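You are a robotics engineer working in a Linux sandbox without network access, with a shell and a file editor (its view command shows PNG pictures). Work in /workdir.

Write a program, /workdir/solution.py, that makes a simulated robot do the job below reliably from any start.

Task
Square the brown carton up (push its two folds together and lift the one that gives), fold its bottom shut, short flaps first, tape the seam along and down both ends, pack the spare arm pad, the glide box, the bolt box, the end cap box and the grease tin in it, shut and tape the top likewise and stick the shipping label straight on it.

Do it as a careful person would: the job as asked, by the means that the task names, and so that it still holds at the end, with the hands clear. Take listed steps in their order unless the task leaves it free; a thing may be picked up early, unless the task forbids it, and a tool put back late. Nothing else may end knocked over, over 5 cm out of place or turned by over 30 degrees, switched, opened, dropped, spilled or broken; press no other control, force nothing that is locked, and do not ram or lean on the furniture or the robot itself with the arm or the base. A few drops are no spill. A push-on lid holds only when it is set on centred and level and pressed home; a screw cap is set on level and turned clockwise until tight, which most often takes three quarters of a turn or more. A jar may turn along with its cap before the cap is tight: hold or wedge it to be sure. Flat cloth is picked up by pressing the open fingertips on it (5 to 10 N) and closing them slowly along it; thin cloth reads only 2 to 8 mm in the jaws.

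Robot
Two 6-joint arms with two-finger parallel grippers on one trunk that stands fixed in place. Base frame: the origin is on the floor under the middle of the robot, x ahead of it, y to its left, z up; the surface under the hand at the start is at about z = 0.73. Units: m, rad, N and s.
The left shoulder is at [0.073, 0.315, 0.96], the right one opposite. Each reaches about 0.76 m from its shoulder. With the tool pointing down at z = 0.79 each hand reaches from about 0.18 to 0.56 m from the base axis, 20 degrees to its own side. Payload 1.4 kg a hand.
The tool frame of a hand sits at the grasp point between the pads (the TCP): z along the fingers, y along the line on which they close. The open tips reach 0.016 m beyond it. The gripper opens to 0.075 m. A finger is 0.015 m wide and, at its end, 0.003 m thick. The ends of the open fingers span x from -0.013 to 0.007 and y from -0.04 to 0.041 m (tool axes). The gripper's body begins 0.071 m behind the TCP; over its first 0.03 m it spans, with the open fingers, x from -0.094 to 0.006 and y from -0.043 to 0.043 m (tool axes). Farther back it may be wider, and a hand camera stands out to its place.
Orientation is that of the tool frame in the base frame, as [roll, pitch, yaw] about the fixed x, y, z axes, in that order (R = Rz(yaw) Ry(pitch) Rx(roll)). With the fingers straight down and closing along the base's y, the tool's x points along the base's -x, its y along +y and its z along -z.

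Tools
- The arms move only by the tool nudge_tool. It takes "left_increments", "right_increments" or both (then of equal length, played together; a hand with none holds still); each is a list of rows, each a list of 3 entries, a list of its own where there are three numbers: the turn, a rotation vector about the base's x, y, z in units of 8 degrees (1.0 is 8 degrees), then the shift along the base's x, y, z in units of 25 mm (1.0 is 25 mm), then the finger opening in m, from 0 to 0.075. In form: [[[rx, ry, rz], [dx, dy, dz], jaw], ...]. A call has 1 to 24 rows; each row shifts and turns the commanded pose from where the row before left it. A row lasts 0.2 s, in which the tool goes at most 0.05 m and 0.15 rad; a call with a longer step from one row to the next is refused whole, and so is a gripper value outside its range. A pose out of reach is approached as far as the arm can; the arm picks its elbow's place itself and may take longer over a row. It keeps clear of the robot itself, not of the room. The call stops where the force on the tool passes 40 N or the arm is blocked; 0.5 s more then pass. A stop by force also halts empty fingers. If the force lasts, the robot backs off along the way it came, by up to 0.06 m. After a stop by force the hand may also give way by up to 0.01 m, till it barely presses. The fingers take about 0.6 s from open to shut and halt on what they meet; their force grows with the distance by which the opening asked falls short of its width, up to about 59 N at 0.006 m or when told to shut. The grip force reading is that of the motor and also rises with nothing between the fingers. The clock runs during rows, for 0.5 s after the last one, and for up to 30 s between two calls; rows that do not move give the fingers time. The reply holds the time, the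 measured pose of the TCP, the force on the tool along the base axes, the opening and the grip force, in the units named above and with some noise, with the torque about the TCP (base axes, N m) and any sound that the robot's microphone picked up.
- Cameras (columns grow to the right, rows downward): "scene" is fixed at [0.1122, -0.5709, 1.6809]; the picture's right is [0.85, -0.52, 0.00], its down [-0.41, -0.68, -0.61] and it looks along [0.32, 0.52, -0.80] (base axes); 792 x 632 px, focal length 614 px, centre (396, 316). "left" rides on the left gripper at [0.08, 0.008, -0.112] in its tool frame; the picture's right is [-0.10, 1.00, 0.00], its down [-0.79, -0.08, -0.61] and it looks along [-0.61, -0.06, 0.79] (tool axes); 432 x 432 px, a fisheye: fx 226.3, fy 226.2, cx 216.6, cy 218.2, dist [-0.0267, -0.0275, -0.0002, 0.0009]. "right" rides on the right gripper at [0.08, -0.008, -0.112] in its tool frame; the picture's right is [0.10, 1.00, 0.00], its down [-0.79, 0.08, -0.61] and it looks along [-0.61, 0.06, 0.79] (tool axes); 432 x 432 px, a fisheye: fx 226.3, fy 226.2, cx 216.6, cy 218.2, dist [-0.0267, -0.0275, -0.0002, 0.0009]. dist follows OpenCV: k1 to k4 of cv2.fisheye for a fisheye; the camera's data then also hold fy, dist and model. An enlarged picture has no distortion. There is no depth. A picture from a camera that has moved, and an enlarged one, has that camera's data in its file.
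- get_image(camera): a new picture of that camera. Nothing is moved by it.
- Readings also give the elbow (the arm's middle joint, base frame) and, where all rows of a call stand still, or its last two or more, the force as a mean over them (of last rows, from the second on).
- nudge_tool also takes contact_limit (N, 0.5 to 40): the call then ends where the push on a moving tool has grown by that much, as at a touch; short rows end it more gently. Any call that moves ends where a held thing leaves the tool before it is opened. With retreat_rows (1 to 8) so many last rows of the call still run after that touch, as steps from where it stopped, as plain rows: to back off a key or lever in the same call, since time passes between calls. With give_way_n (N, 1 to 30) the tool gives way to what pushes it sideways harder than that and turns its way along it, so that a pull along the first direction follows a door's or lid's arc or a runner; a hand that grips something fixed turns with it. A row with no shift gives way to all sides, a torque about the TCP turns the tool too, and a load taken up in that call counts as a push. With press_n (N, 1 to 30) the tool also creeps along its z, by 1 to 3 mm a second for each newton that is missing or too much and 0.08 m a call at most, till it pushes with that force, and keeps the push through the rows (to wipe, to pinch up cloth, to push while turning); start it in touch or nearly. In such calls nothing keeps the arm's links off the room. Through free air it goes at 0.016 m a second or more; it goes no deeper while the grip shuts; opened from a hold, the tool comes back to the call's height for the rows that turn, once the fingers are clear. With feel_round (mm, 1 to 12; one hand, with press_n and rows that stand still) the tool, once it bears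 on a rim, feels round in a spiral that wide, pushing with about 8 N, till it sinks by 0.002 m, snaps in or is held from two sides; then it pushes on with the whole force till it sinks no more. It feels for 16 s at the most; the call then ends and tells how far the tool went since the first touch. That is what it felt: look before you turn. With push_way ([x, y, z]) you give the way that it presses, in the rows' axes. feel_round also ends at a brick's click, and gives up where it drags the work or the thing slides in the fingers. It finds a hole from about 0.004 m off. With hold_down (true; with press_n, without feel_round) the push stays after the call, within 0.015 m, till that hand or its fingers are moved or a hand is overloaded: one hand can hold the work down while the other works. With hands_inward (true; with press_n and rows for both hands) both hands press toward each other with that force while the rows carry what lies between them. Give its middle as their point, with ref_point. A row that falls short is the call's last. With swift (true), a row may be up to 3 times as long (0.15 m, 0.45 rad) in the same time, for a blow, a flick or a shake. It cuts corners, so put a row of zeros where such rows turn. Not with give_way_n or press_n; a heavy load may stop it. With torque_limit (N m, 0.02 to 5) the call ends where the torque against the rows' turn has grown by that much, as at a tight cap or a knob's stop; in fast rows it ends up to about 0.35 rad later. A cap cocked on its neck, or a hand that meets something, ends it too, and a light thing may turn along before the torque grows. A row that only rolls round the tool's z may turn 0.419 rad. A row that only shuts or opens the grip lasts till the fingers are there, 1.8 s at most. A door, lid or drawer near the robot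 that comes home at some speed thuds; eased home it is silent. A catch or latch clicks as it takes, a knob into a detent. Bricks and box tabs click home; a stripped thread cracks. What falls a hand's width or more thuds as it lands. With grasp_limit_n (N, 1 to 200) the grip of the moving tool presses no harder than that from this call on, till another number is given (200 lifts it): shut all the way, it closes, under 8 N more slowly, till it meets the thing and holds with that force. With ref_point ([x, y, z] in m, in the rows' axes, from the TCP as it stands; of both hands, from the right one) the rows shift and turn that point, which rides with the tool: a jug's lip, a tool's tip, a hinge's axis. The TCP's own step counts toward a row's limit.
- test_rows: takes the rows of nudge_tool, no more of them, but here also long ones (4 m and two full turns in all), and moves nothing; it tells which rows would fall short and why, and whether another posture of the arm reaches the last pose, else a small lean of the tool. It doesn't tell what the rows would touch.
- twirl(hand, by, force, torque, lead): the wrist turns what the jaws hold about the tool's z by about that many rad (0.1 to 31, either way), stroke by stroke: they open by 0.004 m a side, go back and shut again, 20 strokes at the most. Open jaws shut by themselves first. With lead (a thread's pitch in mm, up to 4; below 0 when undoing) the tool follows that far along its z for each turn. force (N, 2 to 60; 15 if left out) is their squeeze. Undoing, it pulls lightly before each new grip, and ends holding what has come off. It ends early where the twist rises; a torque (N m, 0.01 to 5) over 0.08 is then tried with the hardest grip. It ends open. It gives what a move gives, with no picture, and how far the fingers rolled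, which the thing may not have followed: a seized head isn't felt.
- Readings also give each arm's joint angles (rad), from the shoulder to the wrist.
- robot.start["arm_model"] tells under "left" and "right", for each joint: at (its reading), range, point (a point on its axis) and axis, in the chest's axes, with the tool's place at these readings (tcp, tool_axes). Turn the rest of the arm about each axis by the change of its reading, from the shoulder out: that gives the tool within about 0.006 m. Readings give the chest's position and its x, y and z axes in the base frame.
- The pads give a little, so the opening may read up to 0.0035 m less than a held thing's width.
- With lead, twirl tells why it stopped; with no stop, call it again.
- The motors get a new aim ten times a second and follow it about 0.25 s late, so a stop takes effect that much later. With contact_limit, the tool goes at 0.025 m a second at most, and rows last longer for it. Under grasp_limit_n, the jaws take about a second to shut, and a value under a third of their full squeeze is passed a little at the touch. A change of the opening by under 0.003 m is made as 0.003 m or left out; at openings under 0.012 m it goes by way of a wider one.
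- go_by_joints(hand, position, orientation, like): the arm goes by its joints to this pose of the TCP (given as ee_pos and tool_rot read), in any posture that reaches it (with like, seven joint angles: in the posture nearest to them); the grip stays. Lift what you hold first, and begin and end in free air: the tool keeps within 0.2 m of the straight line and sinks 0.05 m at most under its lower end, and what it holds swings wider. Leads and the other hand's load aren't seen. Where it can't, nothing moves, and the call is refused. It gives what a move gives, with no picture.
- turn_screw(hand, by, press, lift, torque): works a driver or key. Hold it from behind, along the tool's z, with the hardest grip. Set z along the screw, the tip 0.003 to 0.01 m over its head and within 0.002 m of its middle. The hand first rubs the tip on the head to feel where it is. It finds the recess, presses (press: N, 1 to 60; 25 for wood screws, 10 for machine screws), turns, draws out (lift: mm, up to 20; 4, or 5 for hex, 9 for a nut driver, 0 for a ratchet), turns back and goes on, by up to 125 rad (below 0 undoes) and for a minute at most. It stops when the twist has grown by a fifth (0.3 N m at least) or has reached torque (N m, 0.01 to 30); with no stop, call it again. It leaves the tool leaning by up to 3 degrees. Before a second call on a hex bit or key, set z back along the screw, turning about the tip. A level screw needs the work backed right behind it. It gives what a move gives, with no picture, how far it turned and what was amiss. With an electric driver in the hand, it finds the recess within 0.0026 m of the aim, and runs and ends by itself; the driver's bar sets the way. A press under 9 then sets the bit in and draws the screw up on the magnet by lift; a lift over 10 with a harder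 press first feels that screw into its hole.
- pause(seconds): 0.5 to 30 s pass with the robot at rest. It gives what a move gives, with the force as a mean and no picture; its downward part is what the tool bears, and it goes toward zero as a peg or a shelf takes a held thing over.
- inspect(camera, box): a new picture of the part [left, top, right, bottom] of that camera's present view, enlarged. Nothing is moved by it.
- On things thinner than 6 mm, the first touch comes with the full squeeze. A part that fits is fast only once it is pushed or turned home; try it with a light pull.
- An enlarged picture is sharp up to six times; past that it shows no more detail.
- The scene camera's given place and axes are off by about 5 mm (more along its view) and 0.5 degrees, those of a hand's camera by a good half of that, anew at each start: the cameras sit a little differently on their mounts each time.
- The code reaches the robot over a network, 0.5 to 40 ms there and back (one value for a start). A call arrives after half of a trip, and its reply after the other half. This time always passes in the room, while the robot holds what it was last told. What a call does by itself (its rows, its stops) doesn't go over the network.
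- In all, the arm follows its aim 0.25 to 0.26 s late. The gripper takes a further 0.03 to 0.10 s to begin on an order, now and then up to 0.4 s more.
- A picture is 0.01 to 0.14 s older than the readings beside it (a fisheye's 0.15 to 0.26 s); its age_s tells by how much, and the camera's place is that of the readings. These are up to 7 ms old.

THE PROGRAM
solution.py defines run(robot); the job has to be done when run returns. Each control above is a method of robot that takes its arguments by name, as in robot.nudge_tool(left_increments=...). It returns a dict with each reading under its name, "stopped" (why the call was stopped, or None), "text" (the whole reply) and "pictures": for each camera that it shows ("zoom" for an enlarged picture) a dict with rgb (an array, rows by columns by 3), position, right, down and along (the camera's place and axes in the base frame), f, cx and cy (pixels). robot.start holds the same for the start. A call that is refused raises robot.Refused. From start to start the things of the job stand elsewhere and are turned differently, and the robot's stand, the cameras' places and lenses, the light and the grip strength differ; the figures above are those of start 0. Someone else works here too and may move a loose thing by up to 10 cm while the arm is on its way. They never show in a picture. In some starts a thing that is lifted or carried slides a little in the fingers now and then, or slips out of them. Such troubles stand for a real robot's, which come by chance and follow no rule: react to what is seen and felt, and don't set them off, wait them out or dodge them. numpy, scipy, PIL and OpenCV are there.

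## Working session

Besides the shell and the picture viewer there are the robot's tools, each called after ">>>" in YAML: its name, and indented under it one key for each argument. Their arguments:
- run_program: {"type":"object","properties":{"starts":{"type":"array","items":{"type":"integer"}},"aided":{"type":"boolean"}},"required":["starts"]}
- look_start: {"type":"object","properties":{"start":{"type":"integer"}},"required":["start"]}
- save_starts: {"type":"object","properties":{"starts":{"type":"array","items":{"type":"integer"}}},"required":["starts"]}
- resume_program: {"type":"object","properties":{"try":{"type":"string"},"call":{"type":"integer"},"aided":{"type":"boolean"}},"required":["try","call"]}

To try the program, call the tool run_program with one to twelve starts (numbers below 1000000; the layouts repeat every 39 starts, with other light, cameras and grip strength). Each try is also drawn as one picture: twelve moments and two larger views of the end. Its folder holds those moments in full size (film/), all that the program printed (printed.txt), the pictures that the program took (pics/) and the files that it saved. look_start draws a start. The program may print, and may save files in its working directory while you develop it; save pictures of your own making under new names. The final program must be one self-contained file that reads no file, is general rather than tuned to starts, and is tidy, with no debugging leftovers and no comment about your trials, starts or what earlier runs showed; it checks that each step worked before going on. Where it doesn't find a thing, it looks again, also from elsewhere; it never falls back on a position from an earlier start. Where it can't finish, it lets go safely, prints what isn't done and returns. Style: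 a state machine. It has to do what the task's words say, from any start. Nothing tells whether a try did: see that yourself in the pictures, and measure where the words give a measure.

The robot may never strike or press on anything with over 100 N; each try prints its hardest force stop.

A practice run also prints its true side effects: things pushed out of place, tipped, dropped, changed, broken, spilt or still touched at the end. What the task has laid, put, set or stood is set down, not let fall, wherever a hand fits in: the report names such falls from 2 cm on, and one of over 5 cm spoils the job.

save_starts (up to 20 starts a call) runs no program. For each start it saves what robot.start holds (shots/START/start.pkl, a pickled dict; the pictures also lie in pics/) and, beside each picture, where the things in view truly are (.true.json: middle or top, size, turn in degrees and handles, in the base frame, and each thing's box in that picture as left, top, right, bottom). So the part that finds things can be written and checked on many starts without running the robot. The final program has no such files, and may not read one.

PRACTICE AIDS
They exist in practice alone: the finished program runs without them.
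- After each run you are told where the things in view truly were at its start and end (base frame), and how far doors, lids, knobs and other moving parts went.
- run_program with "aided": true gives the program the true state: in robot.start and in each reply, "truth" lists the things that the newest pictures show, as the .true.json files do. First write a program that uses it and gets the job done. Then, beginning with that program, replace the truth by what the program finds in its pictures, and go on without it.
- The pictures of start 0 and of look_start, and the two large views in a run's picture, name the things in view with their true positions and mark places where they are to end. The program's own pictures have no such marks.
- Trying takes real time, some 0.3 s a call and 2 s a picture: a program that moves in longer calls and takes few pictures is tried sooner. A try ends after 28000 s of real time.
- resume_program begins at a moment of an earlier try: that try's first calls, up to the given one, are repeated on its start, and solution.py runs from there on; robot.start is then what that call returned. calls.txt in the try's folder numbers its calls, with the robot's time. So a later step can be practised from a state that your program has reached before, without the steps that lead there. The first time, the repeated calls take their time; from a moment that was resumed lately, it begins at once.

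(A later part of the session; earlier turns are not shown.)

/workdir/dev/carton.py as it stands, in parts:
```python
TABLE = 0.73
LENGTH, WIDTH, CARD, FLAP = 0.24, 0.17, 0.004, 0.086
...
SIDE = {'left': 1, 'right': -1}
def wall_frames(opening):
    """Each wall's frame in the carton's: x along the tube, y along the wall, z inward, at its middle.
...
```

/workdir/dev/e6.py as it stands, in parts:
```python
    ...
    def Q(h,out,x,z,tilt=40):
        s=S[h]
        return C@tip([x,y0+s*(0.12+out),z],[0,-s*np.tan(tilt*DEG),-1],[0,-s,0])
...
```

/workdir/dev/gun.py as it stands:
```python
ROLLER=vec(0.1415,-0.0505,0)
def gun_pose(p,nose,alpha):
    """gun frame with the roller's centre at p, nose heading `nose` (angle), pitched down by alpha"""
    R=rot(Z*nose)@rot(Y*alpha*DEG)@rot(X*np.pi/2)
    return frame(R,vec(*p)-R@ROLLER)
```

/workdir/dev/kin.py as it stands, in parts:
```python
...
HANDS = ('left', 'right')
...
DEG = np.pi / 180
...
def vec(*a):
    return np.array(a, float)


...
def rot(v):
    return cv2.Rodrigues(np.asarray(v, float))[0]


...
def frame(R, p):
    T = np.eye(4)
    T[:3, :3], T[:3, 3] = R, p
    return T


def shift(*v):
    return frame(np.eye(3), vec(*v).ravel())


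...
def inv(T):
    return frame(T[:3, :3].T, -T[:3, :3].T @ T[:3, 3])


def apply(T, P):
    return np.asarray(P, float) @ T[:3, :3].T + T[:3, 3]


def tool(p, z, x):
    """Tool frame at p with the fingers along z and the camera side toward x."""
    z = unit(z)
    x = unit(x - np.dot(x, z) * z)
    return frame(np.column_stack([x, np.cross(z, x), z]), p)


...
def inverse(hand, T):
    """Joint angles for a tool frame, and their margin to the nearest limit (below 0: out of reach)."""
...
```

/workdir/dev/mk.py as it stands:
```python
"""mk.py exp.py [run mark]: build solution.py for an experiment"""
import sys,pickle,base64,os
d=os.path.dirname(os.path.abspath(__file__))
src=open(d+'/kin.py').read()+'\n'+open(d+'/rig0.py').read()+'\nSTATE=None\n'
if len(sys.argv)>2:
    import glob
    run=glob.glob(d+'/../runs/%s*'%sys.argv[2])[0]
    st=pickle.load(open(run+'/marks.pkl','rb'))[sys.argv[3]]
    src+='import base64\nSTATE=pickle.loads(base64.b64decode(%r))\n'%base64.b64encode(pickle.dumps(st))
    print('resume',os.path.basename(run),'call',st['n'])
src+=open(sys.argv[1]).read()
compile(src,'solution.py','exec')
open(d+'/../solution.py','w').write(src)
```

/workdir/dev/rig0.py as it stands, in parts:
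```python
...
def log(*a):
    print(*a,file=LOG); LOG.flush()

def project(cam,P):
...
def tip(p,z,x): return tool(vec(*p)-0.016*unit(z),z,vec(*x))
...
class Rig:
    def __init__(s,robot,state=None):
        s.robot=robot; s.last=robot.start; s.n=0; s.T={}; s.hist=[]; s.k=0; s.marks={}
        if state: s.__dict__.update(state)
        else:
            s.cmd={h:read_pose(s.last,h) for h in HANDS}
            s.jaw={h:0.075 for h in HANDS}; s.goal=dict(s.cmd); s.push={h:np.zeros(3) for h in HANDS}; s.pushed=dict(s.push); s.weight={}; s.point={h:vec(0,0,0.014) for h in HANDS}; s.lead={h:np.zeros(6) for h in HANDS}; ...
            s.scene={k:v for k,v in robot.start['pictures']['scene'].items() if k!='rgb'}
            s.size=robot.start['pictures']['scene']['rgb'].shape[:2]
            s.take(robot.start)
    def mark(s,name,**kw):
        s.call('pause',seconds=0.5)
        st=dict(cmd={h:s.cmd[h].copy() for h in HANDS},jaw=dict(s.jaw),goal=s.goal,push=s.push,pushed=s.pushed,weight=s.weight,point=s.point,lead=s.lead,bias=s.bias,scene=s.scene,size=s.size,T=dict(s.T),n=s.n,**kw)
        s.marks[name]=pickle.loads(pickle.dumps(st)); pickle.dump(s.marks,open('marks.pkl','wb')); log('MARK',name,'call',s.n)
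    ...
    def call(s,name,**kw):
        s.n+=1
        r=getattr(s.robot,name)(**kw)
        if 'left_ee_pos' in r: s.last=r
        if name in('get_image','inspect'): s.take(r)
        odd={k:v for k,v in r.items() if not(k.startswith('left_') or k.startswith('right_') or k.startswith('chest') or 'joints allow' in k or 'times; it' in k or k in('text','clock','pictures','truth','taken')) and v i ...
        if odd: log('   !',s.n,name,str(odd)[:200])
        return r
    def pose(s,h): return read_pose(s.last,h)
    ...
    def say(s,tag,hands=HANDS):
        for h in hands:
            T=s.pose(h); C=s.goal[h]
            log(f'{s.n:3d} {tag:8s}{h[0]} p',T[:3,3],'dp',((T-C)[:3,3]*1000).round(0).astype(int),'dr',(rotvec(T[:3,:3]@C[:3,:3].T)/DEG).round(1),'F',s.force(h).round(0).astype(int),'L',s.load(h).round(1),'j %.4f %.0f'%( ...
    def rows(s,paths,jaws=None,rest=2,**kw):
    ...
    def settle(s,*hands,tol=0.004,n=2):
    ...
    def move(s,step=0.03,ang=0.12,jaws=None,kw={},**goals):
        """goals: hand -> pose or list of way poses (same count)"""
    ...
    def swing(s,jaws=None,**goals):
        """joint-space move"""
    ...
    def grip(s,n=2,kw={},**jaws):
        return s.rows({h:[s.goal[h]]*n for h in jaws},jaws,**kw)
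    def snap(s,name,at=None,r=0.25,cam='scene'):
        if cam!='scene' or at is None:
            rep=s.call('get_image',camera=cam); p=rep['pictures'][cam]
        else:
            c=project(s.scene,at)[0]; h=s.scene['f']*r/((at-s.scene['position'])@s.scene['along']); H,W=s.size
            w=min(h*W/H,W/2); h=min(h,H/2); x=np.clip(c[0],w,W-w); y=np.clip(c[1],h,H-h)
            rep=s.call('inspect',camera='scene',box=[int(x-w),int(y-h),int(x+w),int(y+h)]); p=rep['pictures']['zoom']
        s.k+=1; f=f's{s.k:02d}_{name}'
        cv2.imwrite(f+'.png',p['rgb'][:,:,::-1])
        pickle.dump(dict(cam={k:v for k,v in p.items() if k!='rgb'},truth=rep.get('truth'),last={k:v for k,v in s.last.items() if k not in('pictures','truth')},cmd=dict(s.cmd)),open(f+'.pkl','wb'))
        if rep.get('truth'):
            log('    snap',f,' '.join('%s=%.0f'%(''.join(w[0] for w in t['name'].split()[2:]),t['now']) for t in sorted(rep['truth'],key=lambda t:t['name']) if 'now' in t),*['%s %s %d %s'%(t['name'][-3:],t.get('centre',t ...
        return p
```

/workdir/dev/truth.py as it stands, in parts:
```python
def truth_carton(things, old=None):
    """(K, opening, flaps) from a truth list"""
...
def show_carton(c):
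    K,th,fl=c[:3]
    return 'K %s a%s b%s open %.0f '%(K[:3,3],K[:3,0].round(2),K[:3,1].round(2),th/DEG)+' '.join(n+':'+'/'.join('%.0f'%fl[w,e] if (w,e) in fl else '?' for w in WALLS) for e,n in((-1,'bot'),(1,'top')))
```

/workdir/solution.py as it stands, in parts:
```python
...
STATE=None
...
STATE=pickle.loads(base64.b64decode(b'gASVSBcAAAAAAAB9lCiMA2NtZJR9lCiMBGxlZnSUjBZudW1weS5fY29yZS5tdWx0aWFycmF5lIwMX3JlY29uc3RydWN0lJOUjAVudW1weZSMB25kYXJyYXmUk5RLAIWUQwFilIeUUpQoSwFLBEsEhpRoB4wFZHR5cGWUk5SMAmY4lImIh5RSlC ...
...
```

View /workdir/view/m.png

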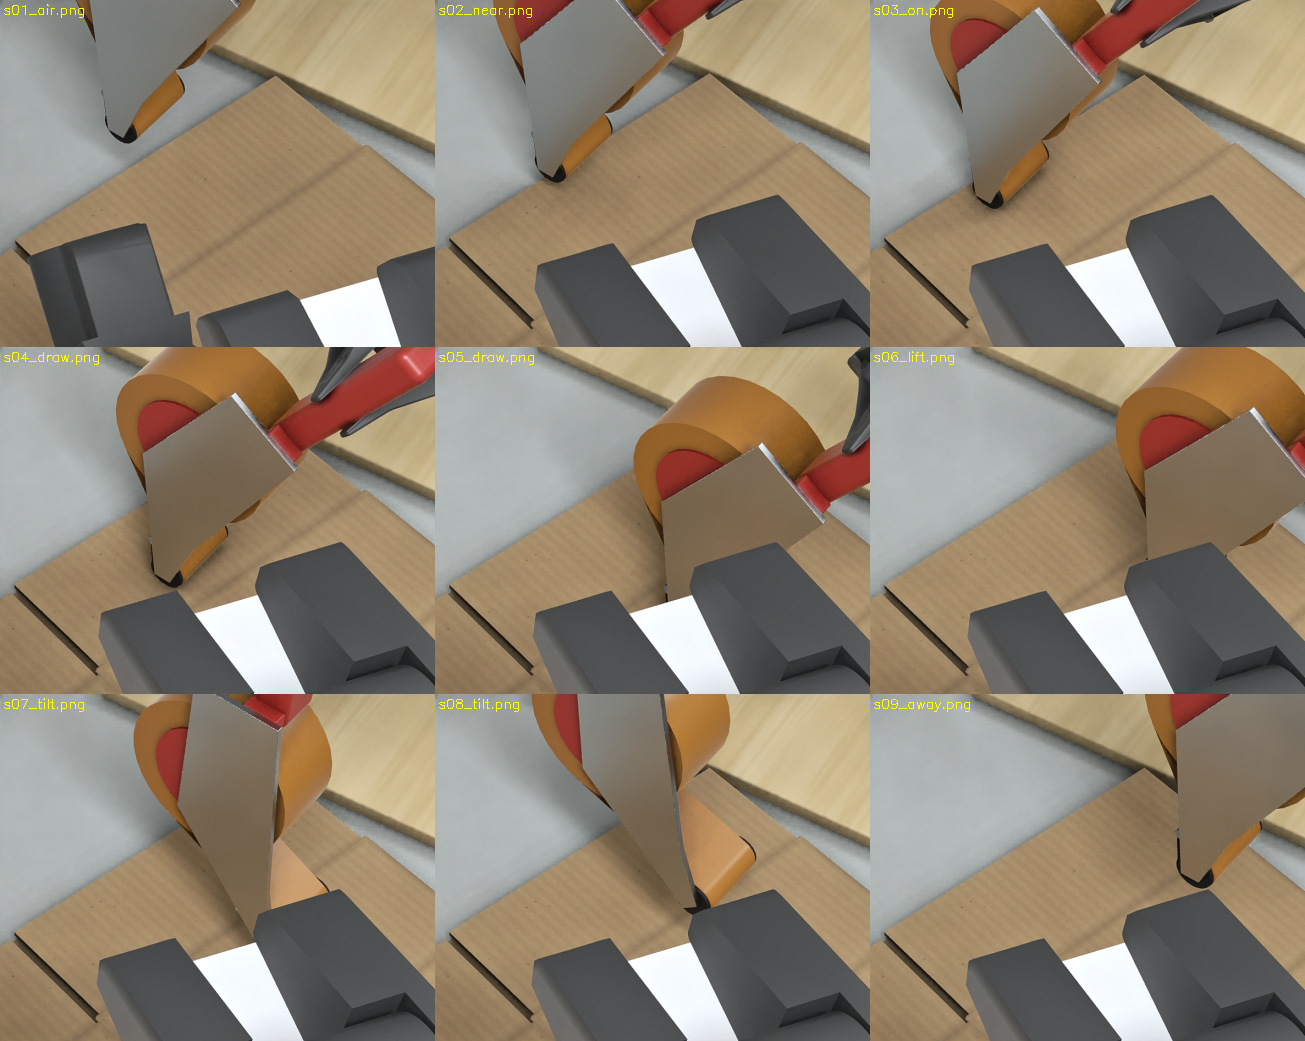

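```bash
cd /workdir/dev; cat > scan5.py <<'E'
from kin import *
exec(open('gun.py').read())
def marg(c,psi,top,H):
    n=vec(np.cos(psi),np.sin(psi),0); m=[]
    for s,dz,als in((.146,-.05,[82]),(.136,0,[70,82]),(.06,.012,[50,60,70]),(-.06,.012,[30,40,50,60]),(-.136,0,[20,30,40]),(-.136,-.05,[20,30,40]),(-.15,-.05,[65])):
        m.append(max(inverse('right',gun_pose(vec(*c,top+dz)+s*n,psi,al)@H)[1] for al in als))
    return min(m),int(np.argmin(m))
for gx in (-.085,-.07):
 for tilt in (15,25,35):
  H=tool([gx,-.015,-.004],[np.tan(tilt*DEG),0,-1],-X)
  for top in (.922,.836):
    o=[]
    for y in (-.15,-.1,-.05,0,.05):
        b=max((marg((x,y),psi*DEG,top,H),x,psi) for x in np.arange(.33,.46,.02) for psi in range(0,60,5))
        o.append('%5.2f#%d x%.2f p%2d'%(*b[0],*b[1:]))
    print(gx,tilt,top,*o,sep=' | ')
E
python3 scan5.py
```

```text
-0.085 | 15 | 0.922 | -0.24#4 x0.41 p 0 |  0.06#0 x0.39 p 5 |  0.03#6 x0.37 p10 |  0.06#0 x0.33 p20 | -0.24#6 x0.33 p20
-0.085 | 15 | 0.836 |  0.06#6 x0.37 p 5 |  0.03#6 x0.33 p15 | -0.02#4 x0.33 p20 | -0.05#5 x0.33 p25 | -0.19#0 x0.37 p20
-0.085 | 25 | 0.922 | -0.31#0 x0.41 p 0 | -0.04#0 x0.41 p 0 | -0.05#0 x0.37 p10 | -0.12#0 x0.35 p15 | -0.24#6 x0.35 p15
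-0.085 | 25 | 0.836 |  0.12#4 x0.37 p 5 |  0.10#4 x0.35 p15 |  0.01#4 x0.33 p20 | -0.03#5 x0.33 p25 | -0.16#0 x0.33 p25
-0.085 | 35 | 0.922 | -0.46#0 x0.41 p 0 | -0.25#4 x0.35 p 0 | -0.23#6 x0.41 p 0 | -0.25#6 x0.35 p10 | -0.28#6 x0.33 p15
-0.085 | 35 | 0.836 |  0.09#4 x0.41 p 0 |  0.08#4 x0.35 p15 |  0.04#4 x0.35 p20 | -0.07#5 x0.37 p15 | -0.12#5 x0.33 p20
-0.07 | 15 | 0.922 | -0.18#0 x0.41 p 0 |  0.13#5 x0.39 p 5 |  0.11#0 x0.35 p15 |  0.07#5 x0.33 p20 | -0.23#6 x0.33 p20
-0.07 | 15 | 0.836 |  0.07#4 x0.35 p 5 |  0.08#4 x0.37 p10 |  0.07#4 x0.33 p20 | -0.07#5 x0.33 p25 | -0.17#0 x0.37 p20
-0.07 | 25 | 0.922 | -0.22#0 x0.41 p 0 |  0.04#4 x0.41 p 0 |  0.04#5 x0.37 p10 | -0.04#6 x0.35 p15 | -0.23#6 x0.35 p15
-0.07 | 25 | 0.836 |  0.11#6 x0.35 p 5 |  0.10#4 x0.33 p15 |  0.09#5 x0.35 p20 | -0.08#5 x0.33 p25 | -0.18#6 x0.37 p15
-0.07 | 35 | 0.922 | -0.35#0 x0.41 p 0 | -0.16#4 x0.37 p 5 | -0.15#0 x0.39 p 5 | -0.19#4 x0.33 p15 | -0.27#6 x0.33 p15
-0.07 | 35 | 0.836 |  0.10#0 x0.37 p10 |  0.12#4 x0.35 p15 |  0.08#5 x0.35 p20 | -0.07#5 x0.33 p25 | -0.12#5 x0.33 p20
```

```bash
cd /workdir/dev; cat > scan6.py <<'E'
from kin import *
exec(open('gun.py').read())
def marg(c,psi,top,H):
    n=vec(np.cos(psi),np.sin(psi),0); m=[]
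    for s,dz,als in((.146,-.055,[90]),(.136,0,[80,90]),(.06,.012,[50,60,70]),(-.06,.012,[40,50,60]),(-.136,0,[30,40]),(-.136,-.055,[30,40]),(-.15,-.055,[80])):
        m.append(max(inverse('right',gun_pose(vec(*c,top+dz)+s*n,psi,al)@H)[1] for al in als))
    return min(m),int(np.argmin(m))
for gx in (-.07,):
 for tilt in (-20,0,15):
  H=tool([gx,-.015,-.004],[np.tan(tilt*DEG),0,-1],X)
  for top in (.922,.836):
    o=[]
    for y in (-.15,-.1,-.05,0,.05):
        b=max((marg((x,y),psi*DEG,top,H),x,psi) for x in np.arange(.36,.56,.03) for psi in range(-90,30,10))
        o.append('%5.2f#%d x%.2f p%3d'%(*b[0],*b[1:]))
    print(gx,tilt,top,*o,sep=' | ')
E
python3 scan6.py
```

```text
-0.07 | -20 | 0.922 |  0.18#0 x0.54 p-70 |  0.21#6 x0.54 p-60 |  0.26#6 x0.54 p-60 |  0.29#0 x0.54 p-60 |  0.35#6 x0.54 p-50
-0.07 | -20 | 0.836 | -0.14#6 x0.54 p-70 | -0.11#0 x0.54 p-70 | -0.05#6 x0.54 p-60 |  0.02#0 x0.54 p-60 |  0.08#6 x0.54 p-50
-0.07 | 0 | 0.922 |  0.76#5 x0.54 p-70 |  0.79#4 x0.54 p-70 |  0.82#5 x0.54 p-60 |  0.85#4 x0.54 p-60 |  0.91#5 x0.54 p-50
-0.07 | 0 | 0.836 |  0.53#0 x0.54 p-80 |  0.58#0 x0.54 p-70 |  0.58#0 x0.54 p-70 |  0.66#0 x0.54 p-60 |  0.67#4 x0.54 p-60
-0.07 | 15 | 0.922 |  0.76#4 x0.54 p-60 |  0.80#0 x0.54 p-50 |  0.82#4 x0.54 p-50 |  0.81#4 x0.48 p-40 |  0.80#4 x0.42 p-30
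-0.07 | 15 | 0.836 |  0.76#4 x0.54 p-60 |  0.73#5 x0.54 p-50 |  0.82#4 x0.54 p-50 |  0.78#4 x0.54 p-50 |  0.85#4 x0.51 p-40
```

```bash
cd /workdir
python3 - <<'E'
s=open('/workdir/dev/mk.py').read()
s=s.replace("open(d+'/rig0.py').read()","open(d+'/carton.py').read()+open(d+'/truth.py').read()+open(d+'/gun.py').read()+open(d+'/rig0.py').read()")
open('/workdir/dev/mk.py','w').write(s)
s=open('/workdir/dev/rig0.py').read()
i=s.index("        if rep.get('truth'):\n            log('    snap'")
s=s[:i]+'''        if rep.get('truth'):
            s.box=truth_carton(rep['truth'],getattr(s,'box',None))
            log('    ',f,show_carton(s.box) if s.box else '')
        return p
    def carton(s,name='look',r=0.27):
        b=getattr(s,'box',None) or truth_carton(s.T.values())
        s.snap(name,b[0][:3,3],r); return s.box[:3]
'''
s=s.replace("T=dict(s.T),n=s.n,","T=dict(s.T),n=s.n,box=getattr(s,'box',None),stage=name,")
open('/workdir/dev/rig0.py','w').write(s)
E
cat > dev/job0.py <<'E'
def level(K):
    a=K[:3,0]; return frame(rot(Z*np.arctan2(a[1],a[0])),[*K[:2,3],TABLE])
def floor_frame(K,th):
    return level(K@wall_frames(th)['front']@np.diag([1.,1,1,1]))
def poke(C,y,z,side,tilt,fw=15,x=0):
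    return C@tip([x,y,z],[np.tan(fw*DEG),-side*np.tan(tilt*DEG),-1],[-1,0,0])
def s_open(g):
    K,th,_=g.carton(); C=floor_frame(K,th); Q=lambda *a,**k:poke(C,*a,**k)
    g.swing(left=Q(0.13,0.12,1,30),right=Q(-0.31,0.14,-1,20),jaws=dict(left=0,right=0))
    g.push['left']=-5*Z
    g.move(left=Q(0.132,0,1,30),right=Q(-0.305,0.002,-1,20))
    g.push['right']=C[:3,1]*7
    g.move(right=Q(-0.282,0.002,-1,20),step=0.008); g.say('pushed')
    def arc(th): 
        r=0.162-0.02*min(th/60,1)
        return Q(-0.12-r*np.cos(th*DEG),0.002+r*np.sin(th*DEG),-1,20+25*min(th/60,1))
    th0=0
    for th,f in ((9,7),(30,2),(60,0),(90,0)):
        g.push['right']=C[:3,1]*f
        g.rows(dict(right=[arc(u) for u in np.arange(th0+3,th+1,3)]),rest=0 if th<90 else 2); th0=th
    return 'crease'
def s_crease(g):
    K,th,_=g.carton(); C=floor_frame(K,th); Q=lambda *a,**k:poke(C,*a,**k)
    def top(a,dz=0): return Q(-0.04-WIDTH*np.cos(a),0.004+0.004*np.sin(a)+WIDTH*np.sin(a)+dz,1,25)
    def sweep(a,b): g.rows(dict(left=[top(u) for u in np.linspace(a,b,int(abs(a-b)/DEG/4)+2)]))
    g.push['left']=0*Z
    g.move(left=[Q(0.16,0.04,1,30),Q(0.16,0.21,1,30),top(th,0.03)])
    g.push['left']=-3*Z; g.move(left=top(th),step=0.008)
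    g.move(right=[shift(*(-0.04*C[:3,1]+0.02*Z))@g.goal['right'],Q(-0.25,0.22,-1,30)])
    sweep(th,110*DEG); g.push['left']=-1*Z; sweep(110*DEG,137*DEG); g.say('over',['left']); g.carton('over')
    g.push['left']=0*Z
    g.move(left=Q(0.04,0.23,1,25),step=0.012); g.carton('free')
    return 'stand'
def s_stand(g):
    K,th,_=g.carton(); C=level(K); W=wall_frames(th)
    def pinch(h,phi,depth=0.022):
        z=vec(np.cos(phi*DEG),0,-np.sin(phi*DEG))
        return C@tip([-0.133+depth,SIDE[h]*0.122,K[2,3]-TABLE],z,-Z-0.3*X)
    phi={h:next(p for p in range(20,60,5) if inverse(h,pinch(h,p,-0.03))[1]>0.05) for h in HANDS}; log(phi)
    g.swing(jaws=dict(left=0.05,right=0.05),**{h:[shift(0,0,0.1)@pinch(h,55,-0.08),pinch(h,phi[h],-0.03)] for h in HANDS}); g.settle(*HANDS); g.say('before'); g.carton('before')
    g.move(step=0.012,**{h:pinch(h,phi[h]) for h in HANDS}); g.carton('in')
    g.grip(n=5,left=0,right=0,kw=dict(grasp_limit_n=20)); g.say('pinch'); g.carton('pinch')
    P0=apply(C,[-0.111,0,K[2,3]-TABLE]); G={h:inv(frame(C[:3,:3],P0))@g.goal[h] for h in HANDS}
    def hold(rho,x,y,dz=0):
        rho*=DEG; z=TABLE+0.248*np.sin(rho)+0.089*np.cos(rho)+dz
        return {h:frame(rot(Y*rho),[x,y,z])@G[h] for h in HANDS}
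    way=[hold(r,P0[0]+(0.33-P0[0])*r/68,P0[1]*(1-r/68),0.015) for r in np.linspace(8,68,11)]
    g.move(**{h:[w[h] for w in way] for h in HANDS}); g.say('up'); g.carton('up')
    g.mark('up')
    g.grip(n=5,left=0,right=0,kw=dict(grasp_limit_n=2)); g.say('loose'); g.carton('loose')
    g.move(step=0.006,**{h:shift(0.03,0,-0.03)@g.goal[h] for h in HANDS}); g.say('down'); g.carton('down')
    g.grip(n=3,left=0.05,right=0.05); g.carton('let')
    return None
def run(robot):
    g=Rig(robot,STATE); st=getattr(g,'stage','open')
    while st:
        st=globals()['s_'+st](g)
        if st: g.mark(st)
E
python3 dev/mk.py dev/job0.py
```

```text
(no output)
```

>>> run_program:
  starts: [5]
  aided: true

```text
start 5: the program ran to its end; ended at 60 s after 40 calls; force stops 0; side effects: none; picture: runs/016_start5/film.png
truly, at the start (base frame, m): brown carton middle [0.44, 0.025, 0.732], turned -90.0 degrees; spare arm pad middle [0.52, 0.318, 0.754], turned 90.0 degrees; brown carton inside top [0.395, 0.025, 0.818], turned -90.0 degrees; glide box middle [0.73, 0.278, 0.761], turned 90.0 degrees; bolt box middle [0.635, 0.273, 0.757], turned 90.0 degrees; end cap box middle [0.73, 0.373, 0.759], turned 180.0 degrees; grease tin middle [0.625, 0.368, 0.757], turned 90.0 degrees; shipping label middle [0.535, -0.515, 0.817], turned -90.0 degrees; brown carton back bottom flap middle [0.346, -0.145, 0.742], turned to 0.0 degrees (shut 90.0, open 0.0); brown carton front bottom flap middle [0.346, 0.025, 0.732], turned to 0.0 degrees (shut 90.0, open 0.0); brown carton back wall middle [0.44, -0.145, 0.742], turned to 178.0 degrees (shut 90.0, open 0.0); brown carton left bottom flap middle [0.35, 0.06, 0.739], turned to 0.0 degrees (shut 90.0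, open 0.0); brown carton left wall middle [0.44, 0.06, 0.739], turned to 2.0 degrees (shut 90.0, open 0.0); brown carton back top flap middle [0.534, -0.145, 0.742], turned to 0.0 degrees (shut 90.0, open 0.0); brown carton front top flap middle [0.534, 0.025, 0.732], turned to 0.0 degrees (shut 90.0, open 0.0); brown carton left top flap middle [0.53, 0.06, 0.739], turned to 0.0 degrees (shut 90.0, open 0.0)
truly, at the end (base frame, m): brown carton middle [0.455, 0.182, 0.739], turned -92.0 degrees; spare arm pad middle [0.52, 0.402, 0.754], turned 85.0 degrees; brown carton inside top [0.41, 0.18, 0.826], turned -92.0 degrees; glide box middle [0.724, 0.305, 0.761], turned 81.0 degrees; bolt box middle [0.629, 0.313, 0.757], turned 82.0 degrees; end cap box middle [0.738, 0.399, 0.759], turned 171.0 degrees; grease tin middle [0.633, 0.409, 0.757], turned 82.0 degrees; shipping label middle [0.535, -0.515, 0.817], turned -90.0 degrees; brown carton left bottom flap middle [0.366, 0.22, 0.747], turned to 0.7 degrees (shut 90.0, open 0.0); brown carton front bottom flap middle [0.361, 0.185, 0.738], turned to -0.4 degrees (shut 90.0, open 0.0); brown carton back bottom flap middle [0.357, 0.015, 0.741], turned to -0.7 degrees (shut 90.0, open 0.0); brown carton left wall middle [0.456, 0.217, 0.748], turned to 2.0 degrees (shut 90.0, open 0.0); brown carton back wall middle [0.451, 0.012, 0.741], turned to 178.0 degrees (shut 90.0, open 0.0); brown carton left top flap middle [0.546, 0.215, 0.748], turned to 0.1 degrees (shut 90.0, open 0.0); brown carton front top flap middle [0.549, 0.18, 0.74], turned to 0.2 degrees (shut 90.0, open 0.0); brown carton back top flap middle [0.544, 0.01, 0.742], turned to -0.2 degrees (shut 90.0, open 0.0)
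truly, parts that move: brown carton back bottom flap turns from 90 (shut) to 0 (open) degrees: 0 at the start, -0.7 to 0 on the way, -0.7 at the end; brown carton front bottom flap turns from 90 (shut) to 0 (open) degrees: 0 at the start, -0.4 to 0 on the way, -0.4 at the end; brown carton back wall turns from 90 (shut) to 0 (open) degrees: 178 at the start, 177.9 to 178 on the way, 178 at the end; brown carton left bottom flap turns from 90 (shut) to 0 (open) degrees: 0 at the start, 0 to 0.7 on the way, 0.7 at the end; brown carton left wall turns from 90 (shut) to 0 (open) degrees: 2 at the start, 2 to 2.1 on the way, 2 at the end; brown carton back top flap turns from 90 (shut) to 0 (open) degrees: 0 at the start, -0.2 to 0 on the way, -0.2 at the end; brown carton front top flap turns from 90 (shut) to 0 (open) degrees: 0 at the start, -0.5 to 0.2 on the way, 0.2 at the end; brown carton left top flap turns from 90 (shut) to 0 (open) degrees: 0 at the start, 0 to 0.8 on the way, 0.1 at the end
```

```bash
cd /workdir; dev/v 4 0.4
```

```text
/workdir/runs/016_start5
     s01_look K [ 0.44  -0.06   0.737] a[1. 0. 0.] b[-0.  1.  0.] open 2 bot:0/0/0/? top:0/0/0/?
  4 pushed  l p [0.415 0.167 0.745] dp [-21   2   1] dr [-0.6  4.9  0.1] F [-2  2 12] L [ 3.1 -2.7 -9.9] j 0.0000 40
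  4 pushed  r p [ 0.429 -0.256  0.75 ] dp [-7  6  3] dr [1.  1.2 0.9] F [ 5 -8  1] L [ 1.   6.  -0.4] j 0.0000 36
MARK crease call 9
     s02_look K [ 0.498 -0.008  0.817] a[0.95 0.31 0.  ] b[-0.28  0.87 -0.39] open 2 bot:0/0/0/? top:0/0/0/?
   unreachable left 22 [-0.67   1.484  0.24   0.925 -0.031 -1.045]
   unreachable left 0 [-0.67   1.499  0.24   0.91  -0.031 -1.045]
   unreachable right 6 [ 0.073  1.142  0.24   1.637  0.555 -0.145]
   unreachable left 0 [-0.67   1.541  0.24   0.868 -0.031 -1.045]
 17 over    l p [0.438 0.152 0.859] dp [-5  2 -8] dr [0.8 1.4 0.1] F [ 7 -2  0] L [-0.2  0.4  1.4] j 0.0000 39
     s03_over K [0.453 0.097 0.74 ] a[ 1.   -0.03  0.01] b[0.03 1.   0.05] open 2 bot:-0/1/-1/? top:0/0/-0/?
     s04_free K [0.453 0.097 0.74 ] a[ 1.   -0.03  0.  ] b[0.03 1.   0.05] open 2 bot:-0/1/-1/? top:0/0/-0/?
MARK stand call 21
     s05_look K [0.453 0.097 0.74 ] a[ 1.   -0.03  0.  ] b[0.03 1.   0.05] open 2 bot:-0/1/-1/? top:0/0/-0/?
{'left': 50, 'right': 20}
   unreachable right 0 [ 0.13   1.095  0.337  1.583  0.499 -0.079]
   ! 23 nudge_tool {'left hand out of reach, approached as far as the arm can': "row 8 (row 8: the arm would meet the robot's body; short by 0.041 m and 0.035 rad)"}
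   ! 24 nudge_tool {'left hand out of reach, approached as far as the arm can': "row 1 (row 1: the arm would meet the robot's body; short by 0.027 m and 0.035 rad)"}
   ! 25 nudge_tool {'left hand out of reach, approached as far as the arm can': "row 1 (row 1: the arm would meet the robot's body; short by 0.044 m and 0.14 rad)"}
 25 before  l p [0.24  0.22  0.859] dp [-43  -4 106] dr [-0.9  5.   0.4] F [ 1 -1  3] L [  76.9  283.7 -157.8] j 0.0495 0
 25 before  r p [ 0.297 -0.03   0.887] dp [ 26 -11 142] dr [-3.4 48.9 10.1] F [6 6 0] L [  26.5  135.9 -256.9] j 0.0504 0
     s06_before K [0.453 0.097 0.74 ] a[ 1.   -0.03  0.01] b[0.03 1.   0.05] open 2 bot:-0/1/-1/? top:0/0/-0/?
     s07_in K [0.453 0.097 0.74 ] a[ 1.   -0.03  0.01] b[0.03 1.   0.05] open 2 bot:-0/1/-1/? top:0/0/-0/?
 29 pinch   l p [0.209 0.215 0.861] dp [-126   -8  109] dr [-2.8 10.7  3.2] F [ 0  1 -4] L [  77.   161.1 -234. ] j 0.0000 24
 29 pinch   r p [ 0.338 -0.068  0.9  ] dp [ 14 -47 155] dr [-16.4  35.8  -3.8] F [-3 -6 -1] L [-33.5 128.2 111.5] j 0.0000 23
     s08_pinch K [0.453 0.097 0.74 ] a[ 1.   -0.03  0.01] b[0.03 1.   0.05] open 2 bot:-0/1/-1/? top:0/0/-0/?
   unreachable left 11 [-0.41   0.485  1.153  1.664 -0.069 -0.405]
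   ! 31 nudge_tool {'left hand out of reach, approached as far as the arm can': "row 2 (row 2: the arm would meet the robot's body; short by 0.003 m and 0.017 rad)"}
   ! 32 nudge_tool {'left hand out of reach, approached as far as the arm can': "row 1 (row 1: the arm would meet the robot's body; short by 0.044 m and 0.105 rad)"}
 32 up      l p [0.267 0.195 0.843] dp [ -70   73 -179] dr [ -4.7 -68.3   5.5] F [ 0 -2  4] L [  92.5  -16.1 -118.1] j 0.0000 25
 32 up      r p [ 0.333 -0.042  0.901] dp [   3   80 -124] dr [ -9.3 -26.8   0.2] F [-5 -5 -1] L [ 46.3  62.6 -25.1] j 0.0000 23
     s09_up K [0.453 0.097 0.74 ] a[ 1.   -0.03  0.01] b[0.03 1.   0.05] open 2 bot:-0/1/-1/? top:0/0/-0/?
MARK up call 34
   unreachable left 0 [-0.424  0.94   0.466  2.187 -0.194 -0.379]
 35 loose   l p [0.268 0.195 0.843] dp [ -70   73 -180] dr [ -4.8 -68.4   5.5] F [ 0 -2  3] L [  93.3  -16.4 -119.2] j 0.0000 25
 35 loose   r p [ 0.332 -0.043  0.9  ] dp [   2   79 -124] dr [ -9.6 -26.6  -0.1] F [-4 -6 -1] L [ 46.4  62.6 -24.5] j 0.0000 23
     s10_loose K [0.453 0.097 0.74 ] a[ 1.   -0.03  0.01] b[0.03 1.   0.05] open 2 bot:-0/1/-1/? top:0/0/-0/?
   unreachable left 0 [-0.42   0.971  0.423  2.2   -0.193 -0.376]
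 37 down    l p [0.367 0.205 0.888] dp [   0   83 -104] dr [ -2.4 -82.    7.1] F [-2  0  2] L [ 383.8  -54.4 -387.3] j 0.0000 24
 37 down    r p [ 0.339 -0.061  0.892] dp [ -20   61 -103] dr [-11.  -25.8  -2.4] F [0 2 2] L [ 51.6  61.3 -28.2] j 0.0000 23
     s11_down K [0.453 0.097 0.74 ] a[ 1.   -0.03  0.01] b[0.03 1.   0.05] open 2 bot:-0/1/-1/? top:0/0/-0/?
   unreachable left 0 [-0.397  1.127  0.24   2.231 -0.183 -0.355]
     s12_let K [0.453 0.097 0.74 ] a[ 1.   -0.03  0.01] b[0.03 1.   0.05] open 2 bot:-0/1/-1/? top:0/0/-0/?
```

View /workdir/view/m.png

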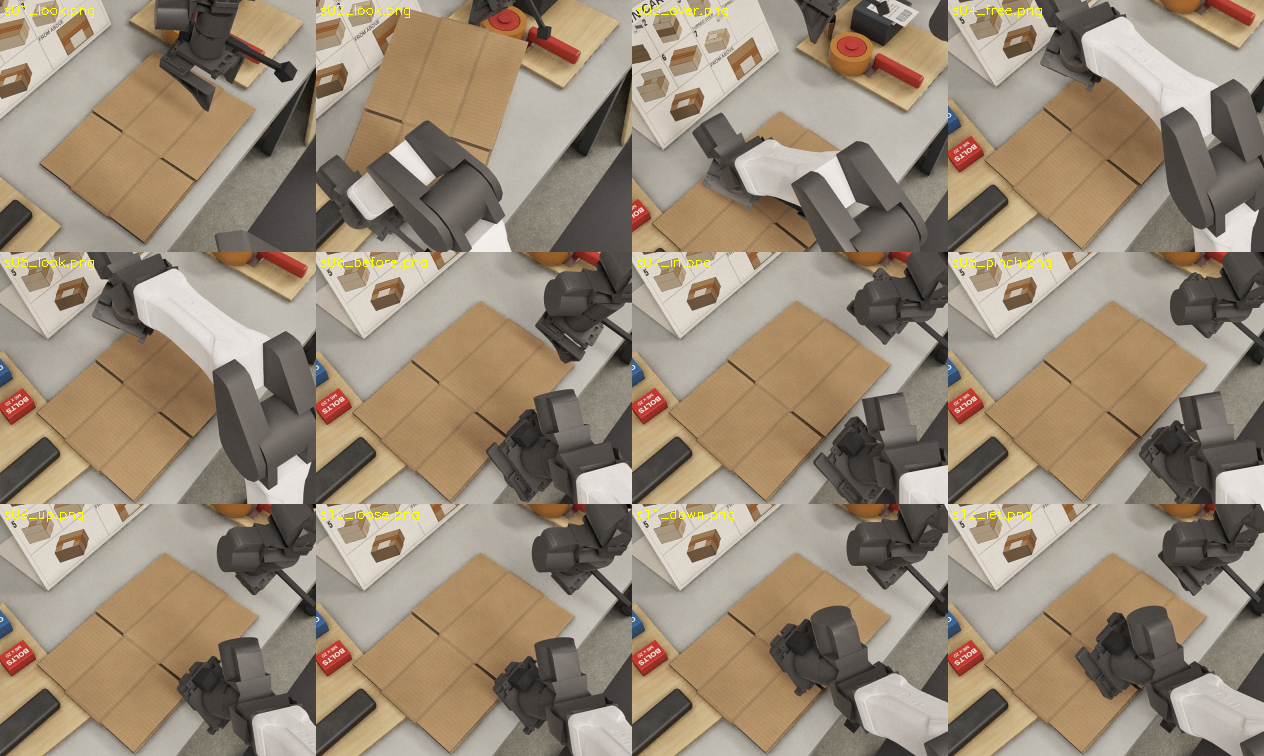

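```bash
cd /workdir; python3 - <<'E'
s=open('dev/job0.py').read()
a=s.index('def s_open'); b=s.index('def s_crease')
s=s[:a]+'''def s_open(g):
    K,th,_=g.carton(); C=floor_frame(K,th); Q=lambda *a,**k:poke(C,*a,**k); b=C[:3,1]
    g.swing(left=Q(0.135,0.12,1,30),right=Q(-0.31,0.14,-1,20),jaws=dict(left=0,right=0))
    g.move(left=Q(0.135,0,1,30),right=Q(-0.305,0.002,-1,20))
    g.push['left']=-4*Z-3*b; g.push['right']=b*6
    g.move(left=Q(0.132,0,1,30),right=Q(-0.295,0.002,-1,20),step=0.004); g.say('pushed')
    def gap(): return np.linalg.norm(apply(g.pose('left'),0.014*Z)-apply(g.pose('right'),0.014*Z))
    def arc(th): 
        r=0.172-0.03*min(th/60,1)
        return Q(-0.12-r*np.cos(th*DEG),0.002+r*np.sin(th*DEG),-1,20+25*min(th/60,1))
    th0=0; log('gap',gap())
    for th,f in ((9,7),(18,10),(18,13),(18,16),(30,6),(45,2),(60,0),(90,0)):
        g.push['right']=b*f; g.push['left']=-4*Z-max(f-3,0)*b
        g.rows(dict(left=[g.goal['left']],right=[arc(u) for u in np.arange(th0+3,th+1,3)] or [arc(th)]*2)); th0=th
        g.say('arc'); log('gap',gap()); K,t,_=g.carton()
        if th==30 and t<10*DEG: return
    return 'crease'
'''+s[b:]
s=s.replace("""        st=globals()['s_'+st](g)
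""","""        st=globals()['s_'+st](g)
        if st==STOP: g.mark(st); break
""")
s="STOP='stand'\n"+s
open('dev/job0.py','w').write(s)
E
python3 dev/mk.py dev/job0.py
```

```text
(no output)
```

>>> run_program:
  starts: [5]
  aided: true

```text
start 5: the program ran to its end; ended at 15 s after 14 calls; force stops 0; side effects: spares carton is still touched; spares carton left is still touched; spares carton right is still touched; picture: runs/017_start5/film.png
truly, at the start (base frame, m): brown carton middle [0.44, 0.025, 0.732], turned -90.0 degrees; spare arm pad middle [0.52, 0.318, 0.754], turned 90.0 degrees; brown carton inside top [0.395, 0.025, 0.818], turned -90.0 degrees; glide box middle [0.73, 0.278, 0.761], turned 90.0 degrees; bolt box middle [0.635, 0.273, 0.757], turned 90.0 degrees; end cap box middle [0.73, 0.373, 0.759], turned 180.0 degrees; grease tin middle [0.625, 0.368, 0.757], turned 90.0 degrees; shipping label middle [0.535, -0.515, 0.817], turned -90.0 degrees; brown carton back bottom flap middle [0.346, -0.145, 0.742], turned to 0.0 degrees (shut 90.0, open 0.0); brown carton front bottom flap middle [0.346, 0.025, 0.732], turned to 0.0 degrees (shut 90.0, open 0.0); brown carton back wall middle [0.44, -0.145, 0.742], turned to 178.0 degrees (shut 90.0, open 0.0); brown carton left bottom flap middle [0.35, 0.06, 0.739], turned to 0.0 degrees (shut 90.0, open 0.0); brown carton left wall middle [0.44, 0.06, 0.739], turned to 2.0 degrees (shut 90.0, open 0.0); brown carton back top flap middle [0.534, -0.145, 0.742], turned to 0.0 degrees (shut 90.0, open 0.0); brown carton front top flap middle [0.534, 0.025, 0.732], turned to 0.0 degrees (shut 90.0, open 0.0); brown carton left top flap middle [0.53, 0.06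, 0.739], turned to 0.0 degrees (shut 90.0, open 0.0)
truly, at the end (base frame, m): brown carton middle [0.444, 0.041, 0.751], turned -89.0 degrees; spare arm pad middle [0.52, 0.318, 0.754], turned 90.0 degrees; brown carton inside top [0.399, 0.054, 0.837], turned -89.0 degrees; glide box middle [0.73, 0.278, 0.761], turned 90.0 degrees; bolt box middle [0.635, 0.273, 0.757], turned 90.0 degrees; end cap box middle [0.73, 0.373, 0.759], turned 180.0 degrees; grease tin middle [0.625, 0.368, 0.757], turned 90.0 degrees; shipping label middle [0.535, -0.515, 0.817], turned -90.0 degrees; brown carton left wall middle [0.443, 0.077, 0.752], turned to 2.0 degrees (shut 90.0, open 0.0); brown carton right wall middle [0.449, -0.161, 0.787], turned to 2.0 degrees (shut 90.0, open 0.0); brown carton left bottom flap middle [0.353, 0.075, 0.752], turned to 0.0 degrees (shut 90.0, open 0.0); brown carton right bottom flap middle [0.359, -0.163, 0.787], turned to -0.0 degrees (shut 90.0, open 0.0); brown carton back wall middle [0.448, -0.125, 0.788], turned to 178.0 degrees (shut 90.0, open 0.0); brown carton left top flap middle [0.533, 0.079, 0.752], turned to 0.0 degrees (shut 90.0, open 0.0); red tape gun middle [0.513, -0.36, 0.771], turned 0.0 degrees; brown carton front bottom flap middle [0.35, 0.039, 0.751], turned to 0.0 degrees (shut 90.0, open 0.0)
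truly, parts that move: brown carton back bottom flap turns from 90 (shut) to 0 (open) degrees: 0 at the start, 0 to 0 on the way, 0 at the end; brown carton front bottom flap turns from 90 (shut) to 0 (open) degrees: 0 at the start, 0 to 0 on the way, 0 at the end; brown carton back wall turns from 90 (shut) to 0 (open) degrees: 178 at the start, 178 to 178 on the way, 178 at the end; brown carton left bottom flap turns from 90 (shut) to 0 (open) degrees: 0 at the start, 0 to 0 on the way, 0 at the end; brown carton left wall turns from 90 (shut) to 0 (open) degrees: 2 at the start, 2 to 2 on the way, 2 at the end; brown carton back top flap turns from 90 (shut) to 0 (open) degrees: 0 at the start, 0 to 0 on the way, 0 at the end; brown carton front top flap turns from 90 (shut) to 0 (open) degrees: 0 at the start, 0 to 0 on the way, 0 at the end; brown carton left top flap turns from 90 (shut) to 0 (open) degrees: 0 at the start, 0 to 0 on the way, 0 at the end
```

```bash
cd /workdir; dev/v 4 0.35 | sed 's/bot:.*//'
```

```text
/workdir/runs/017_start5
     s01_look K [ 0.44  -0.06   0.737] a[1. 0. 0.] b[-0.  1.  0.] open 2 
  4 pushed  l p [0.427 0.167 0.745] dp [-9  2  2] dr [-0.1  2.2  0.1] F [ 0  7 12] L [ 1.7 -4.7 -6.7] j 0.0000 39
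  4 pushed  r p [ 0.428 -0.257  0.75 ] dp [-8 18  3] dr [2.4 1.6 1.3] F [ 2 -3  2] L [0.3 0.9 4.2] j 0.0000 36
gap 0.4116365676093705
  5 arc     l p [0.427 0.167 0.745] dp [-9  2  2] dr [-0.1  2.2  0.2] F [-1  7 11] L [ 1.6 -5.6 -6.7] j 0.0000 39
  5 arc     r p [ 0.432 -0.256  0.769] dp [-4 10 -4] dr [2.  1.1 0.7] F [ 1 -4 -5] L [-0.3  4.1  2.2] j 0.0000 36
gap 0.4108280569413454
     s02_look K [ 0.442 -0.045  0.745] a[ 1.  0. -0.] b[-0.    1.   -0.04] open 2 
  7 arc     l p [0.427 0.166 0.745] dp [-9  1  2] dr [-0.3  2.3  0.1] F [ 0 10 11] L [ 1.8 -8.6 -6.8] j 0.0000 39
  7 arc     r p [ 0.433 -0.253  0.792] dp [-3  4 -4] dr [0.6 0.5 0.4] F [ 0 -8 -4] L [-0.5  8.6  2. ] j 0.0000 36
gap 0.4085576128387736
     s03_look K [ 0.443 -0.044  0.757] a[ 1.    0.01 -0.  ] b[-0.01  0.99 -0.1 ] open 2 
  9 arc     l p [0.427 0.165 0.745] dp [-10   0   2] dr [-0.4  2.3 -0. ] F [-1 14 11] L [  1.7 -11.5  -6.8] j 0.0000 39
  9 arc     r p [ 0.433 -0.252  0.794] dp [-3  5 -2] dr [0.8 0.6 0.6] F [  0 -11  -4] L [-0.2 11.5  1.5] j 0.0000 36
gap 0.40699058531297194
     s04_look K [ 0.443 -0.044  0.758] a[1.   0.01 0.  ] b[-0.01  0.99 -0.11] open 2 
 11 arc     l p [0.426 0.165 0.746] dp [-10   0   2] dr [-0.5  2.4 -0. ] F [-1 16 12] L [  1.8 -14.5  -6.9] j 0.0000 39
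 11 arc     r p [ 0.434 -0.251  0.795] dp [-3  6 -1] dr [1.1 0.6 0.6] F [  0 -14  -3] L [-0.  14.5  1. ] j 0.0000 36
gap 0.4056395858618386
     s05_look K [ 0.444 -0.044  0.759] a[ 1.    0.01 -0.  ] b[-0.01  0.99 -0.11] open 2 
 13 arc     l p [0.427 0.167 0.745] dp [-9  2  1] dr [-0.1  2.2  0.2] F [-2  6 11] L [ 1.7 -4.7 -6.7] j 0.0000 39
 13 arc     r p [ 0.439 -0.25   0.817] dp [  3 -11  -7] dr [-2.9 -0.5 -0.2] F [ 0 -9 -4] L [-0.3  7.7  2.2] j 0.0000 37
gap 0.40991087201953225
     s06_look K [ 0.446 -0.042  0.769] a[1.   0.02 0.  ] b[-0.02  0.99 -0.16] open 2 
```

View /workdir/view/m.png

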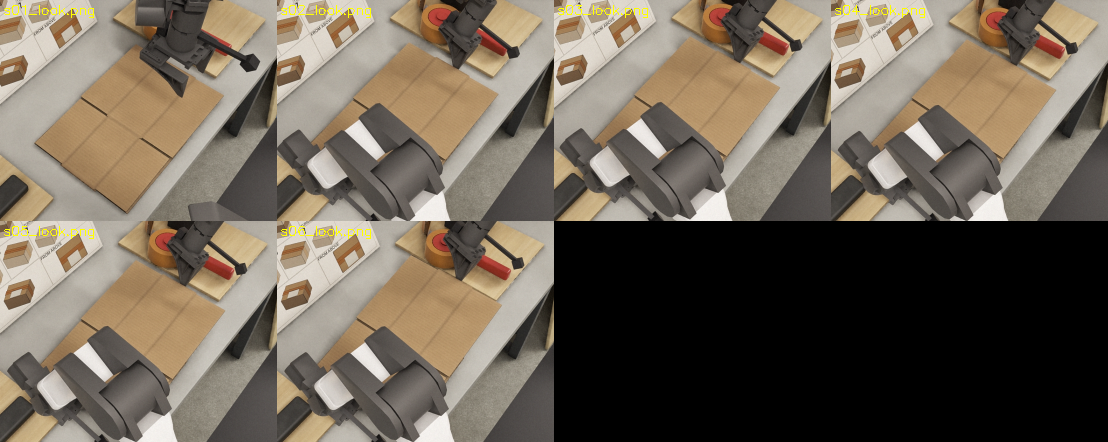

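```bash
cd /workdir; cat > dev/e7.py <<'E'
def run(robot):
    g=Rig(robot,STATE)
    for h in HANDS:
        p=g.snap(h,cam=h); u=project(p,apply(g.pose(h),0.012*Z))[0]
        r=g.call('inspect',camera=h,box=[int(u[0]-50),int(u[1]-60),int(u[0]+50),int(u[1]+40)]); cv2.imwrite('s%02d_z%s.png'%(g.k,h),r['pictures']['zoom']['rgb'][:,:,::-1])
    g.snap('r',apply(g.pose('right'),0.012*Z),0.05)
    g.snap('rn',apply(g.pose('right'),0.012*Z)-0.12*X,0.05)
E
python3 - <<'E'
s=open('/workdir/dev/rig0.py').read()
s=s.replace("s.scene={k:v for k,v in robot.start['pictures']['scene'].items() if k!='rgb'}\n            s.size=robot.start['pictures']['scene']['rgb'].shape[:2]","pic=(robot.start.get('pictures') or {}).get('scene') or s.call('get_image',camera='scene')['pictures']['scene']\n            s.scene={k:v for k,v in pic.items() if k!='rgb'}; s.size=pic['rgb'].shape[:2]")
open('/workdir/dev/rig0.py','w').write(s)
E
python3 dev/mk.py dev/e7.py
```

```text
(no output)
```

>>> resume_program:
  try: "017_start5"
  call: 11

```text
start 5: the program ran to its end; ended at 13 s after 7 calls; force stops 0; side effects: spares carton is still touched; spares carton right is still touched; picture: runs/018_start5/film.png
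truly, at the start (base frame, m): brown carton middle [0.44, 0.025, 0.732], turned -90.0 degrees; spare arm pad middle [0.52, 0.318, 0.754], turned 90.0 degrees; brown carton inside top [0.395, 0.025, 0.818], turned -90.0 degrees; glide box middle [0.73, 0.278, 0.761], turned 90.0 degrees; bolt box middle [0.635, 0.273, 0.757], turned 90.0 degrees; end cap box middle [0.73, 0.373, 0.759], turned 180.0 degrees; grease tin middle [0.625, 0.368, 0.757], turned 90.0 degrees; shipping label middle [0.535, -0.515, 0.817], turned -90.0 degrees; brown carton back bottom flap middle [0.346, -0.145, 0.742], turned to 0.0 degrees (shut 90.0, open 0.0); brown carton front bottom flap middle [0.346, 0.025, 0.732], turned to 0.0 degrees (shut 90.0, open 0.0); brown carton back wall middle [0.44, -0.145, 0.742], turned to 178.0 degrees (shut 90.0, open 0.0); brown carton left bottom flap middle [0.35, 0.06, 0.739], turned to 0.0 degrees (shut 90.0, open 0.0); brown carton left wall middle [0.44, 0.06, 0.739], turned to 2.0 degrees (shut 90.0, open 0.0); brown carton back top flap middle [0.534, -0.145, 0.742], turned to 0.0 degrees (shut 90.0, open 0.0); brown carton front top flap middle [0.534, 0.025, 0.732], turned to 0.0 degrees (shut 90.0, open 0.0); brown carton left top flap middle [0.53, 0.06, 0.739], turned to 0.0 degrees (shut 90.0, open 0.0)
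truly, at the end (base frame, m): brown carton middle [0.443, 0.04, 0.745], turned -89.0 degrees; spare arm pad middle [0.52, 0.318, 0.754], turned 90.0 degrees; brown carton inside top [0.398, 0.049, 0.831], turned -89.0 degrees; glide box middle [0.73, 0.278, 0.761], turned 90.0 degrees; bolt box middle [0.635, 0.273, 0.757], turned 90.0 degrees; end cap box middle [0.73, 0.373, 0.759], turned 180.0 degrees; grease tin middle [0.625, 0.368, 0.757], turned 90.0 degrees; shipping label middle [0.535, -0.515, 0.817], turned -90.0 degrees; brown carton left wall middle [0.442, 0.076, 0.748], turned to 2.0 degrees (shut 90.0, open 0.0); brown carton right wall middle [0.445, -0.164, 0.77], turned to 2.0 degrees (shut 90.0, open 0.0); brown carton left bottom flap middle [0.352, 0.075, 0.748], turned to 0.0 degrees (shut 90.0, open 0.0); brown carton right bottom flap middle [0.355, -0.165, 0.77], turned to -0.0 degrees (shut 90.0, open 0.0); brown carton back wall middle [0.445, -0.128, 0.773], turned to 178.0 degrees (shut 90.0, open 0.0); brown carton left top flap middle [0.532, 0.077, 0.748], turned to 0.0 degrees (shut 90.0, open 0.0); red tape gun middle [0.513, -0.36, 0.771], turned 0.0 degrees; brown carton front bottom flap middle [0.349, 0.039, 0.745], turned to 0.0 degrees (shut 90.0, open 0.0)
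truly, parts that move: brown carton back bottom flap turns from 90 (shut) to 0 (open) degrees: 0 at the start, 0 to 0 on the way, 0 at the end; brown carton front bottom flap turns from 90 (shut) to 0 (open) degrees: 0 at the start, 0 to 0 on the way, 0 at the end; brown carton back wall turns from 90 (shut) to 0 (open) degrees: 178 at the start, 178 to 178 on the way, 178 at the end; brown carton left bottom flap turns from 90 (shut) to 0 (open) degrees: 0 at the start, 0 to 0 on the way, 0 at the end; brown carton left wall turns from 90 (shut) to 0 (open) degrees: 2 at the start, 2 to 2 on the way, 2 at the end; brown carton back top flap turns from 90 (shut) to 0 (open) degrees: 0 at the start, 0 to 0 on the way, 0 at the end; brown carton front top flap turns from 90 (shut) to 0 (open) degrees: 0 at the start, 0 to 0 on the way, 0 at the end; brown carton left top flap turns from 90 (shut) to 0 (open) degrees: 0 at the start, 0 to 0 on the way, 0 at the end
```

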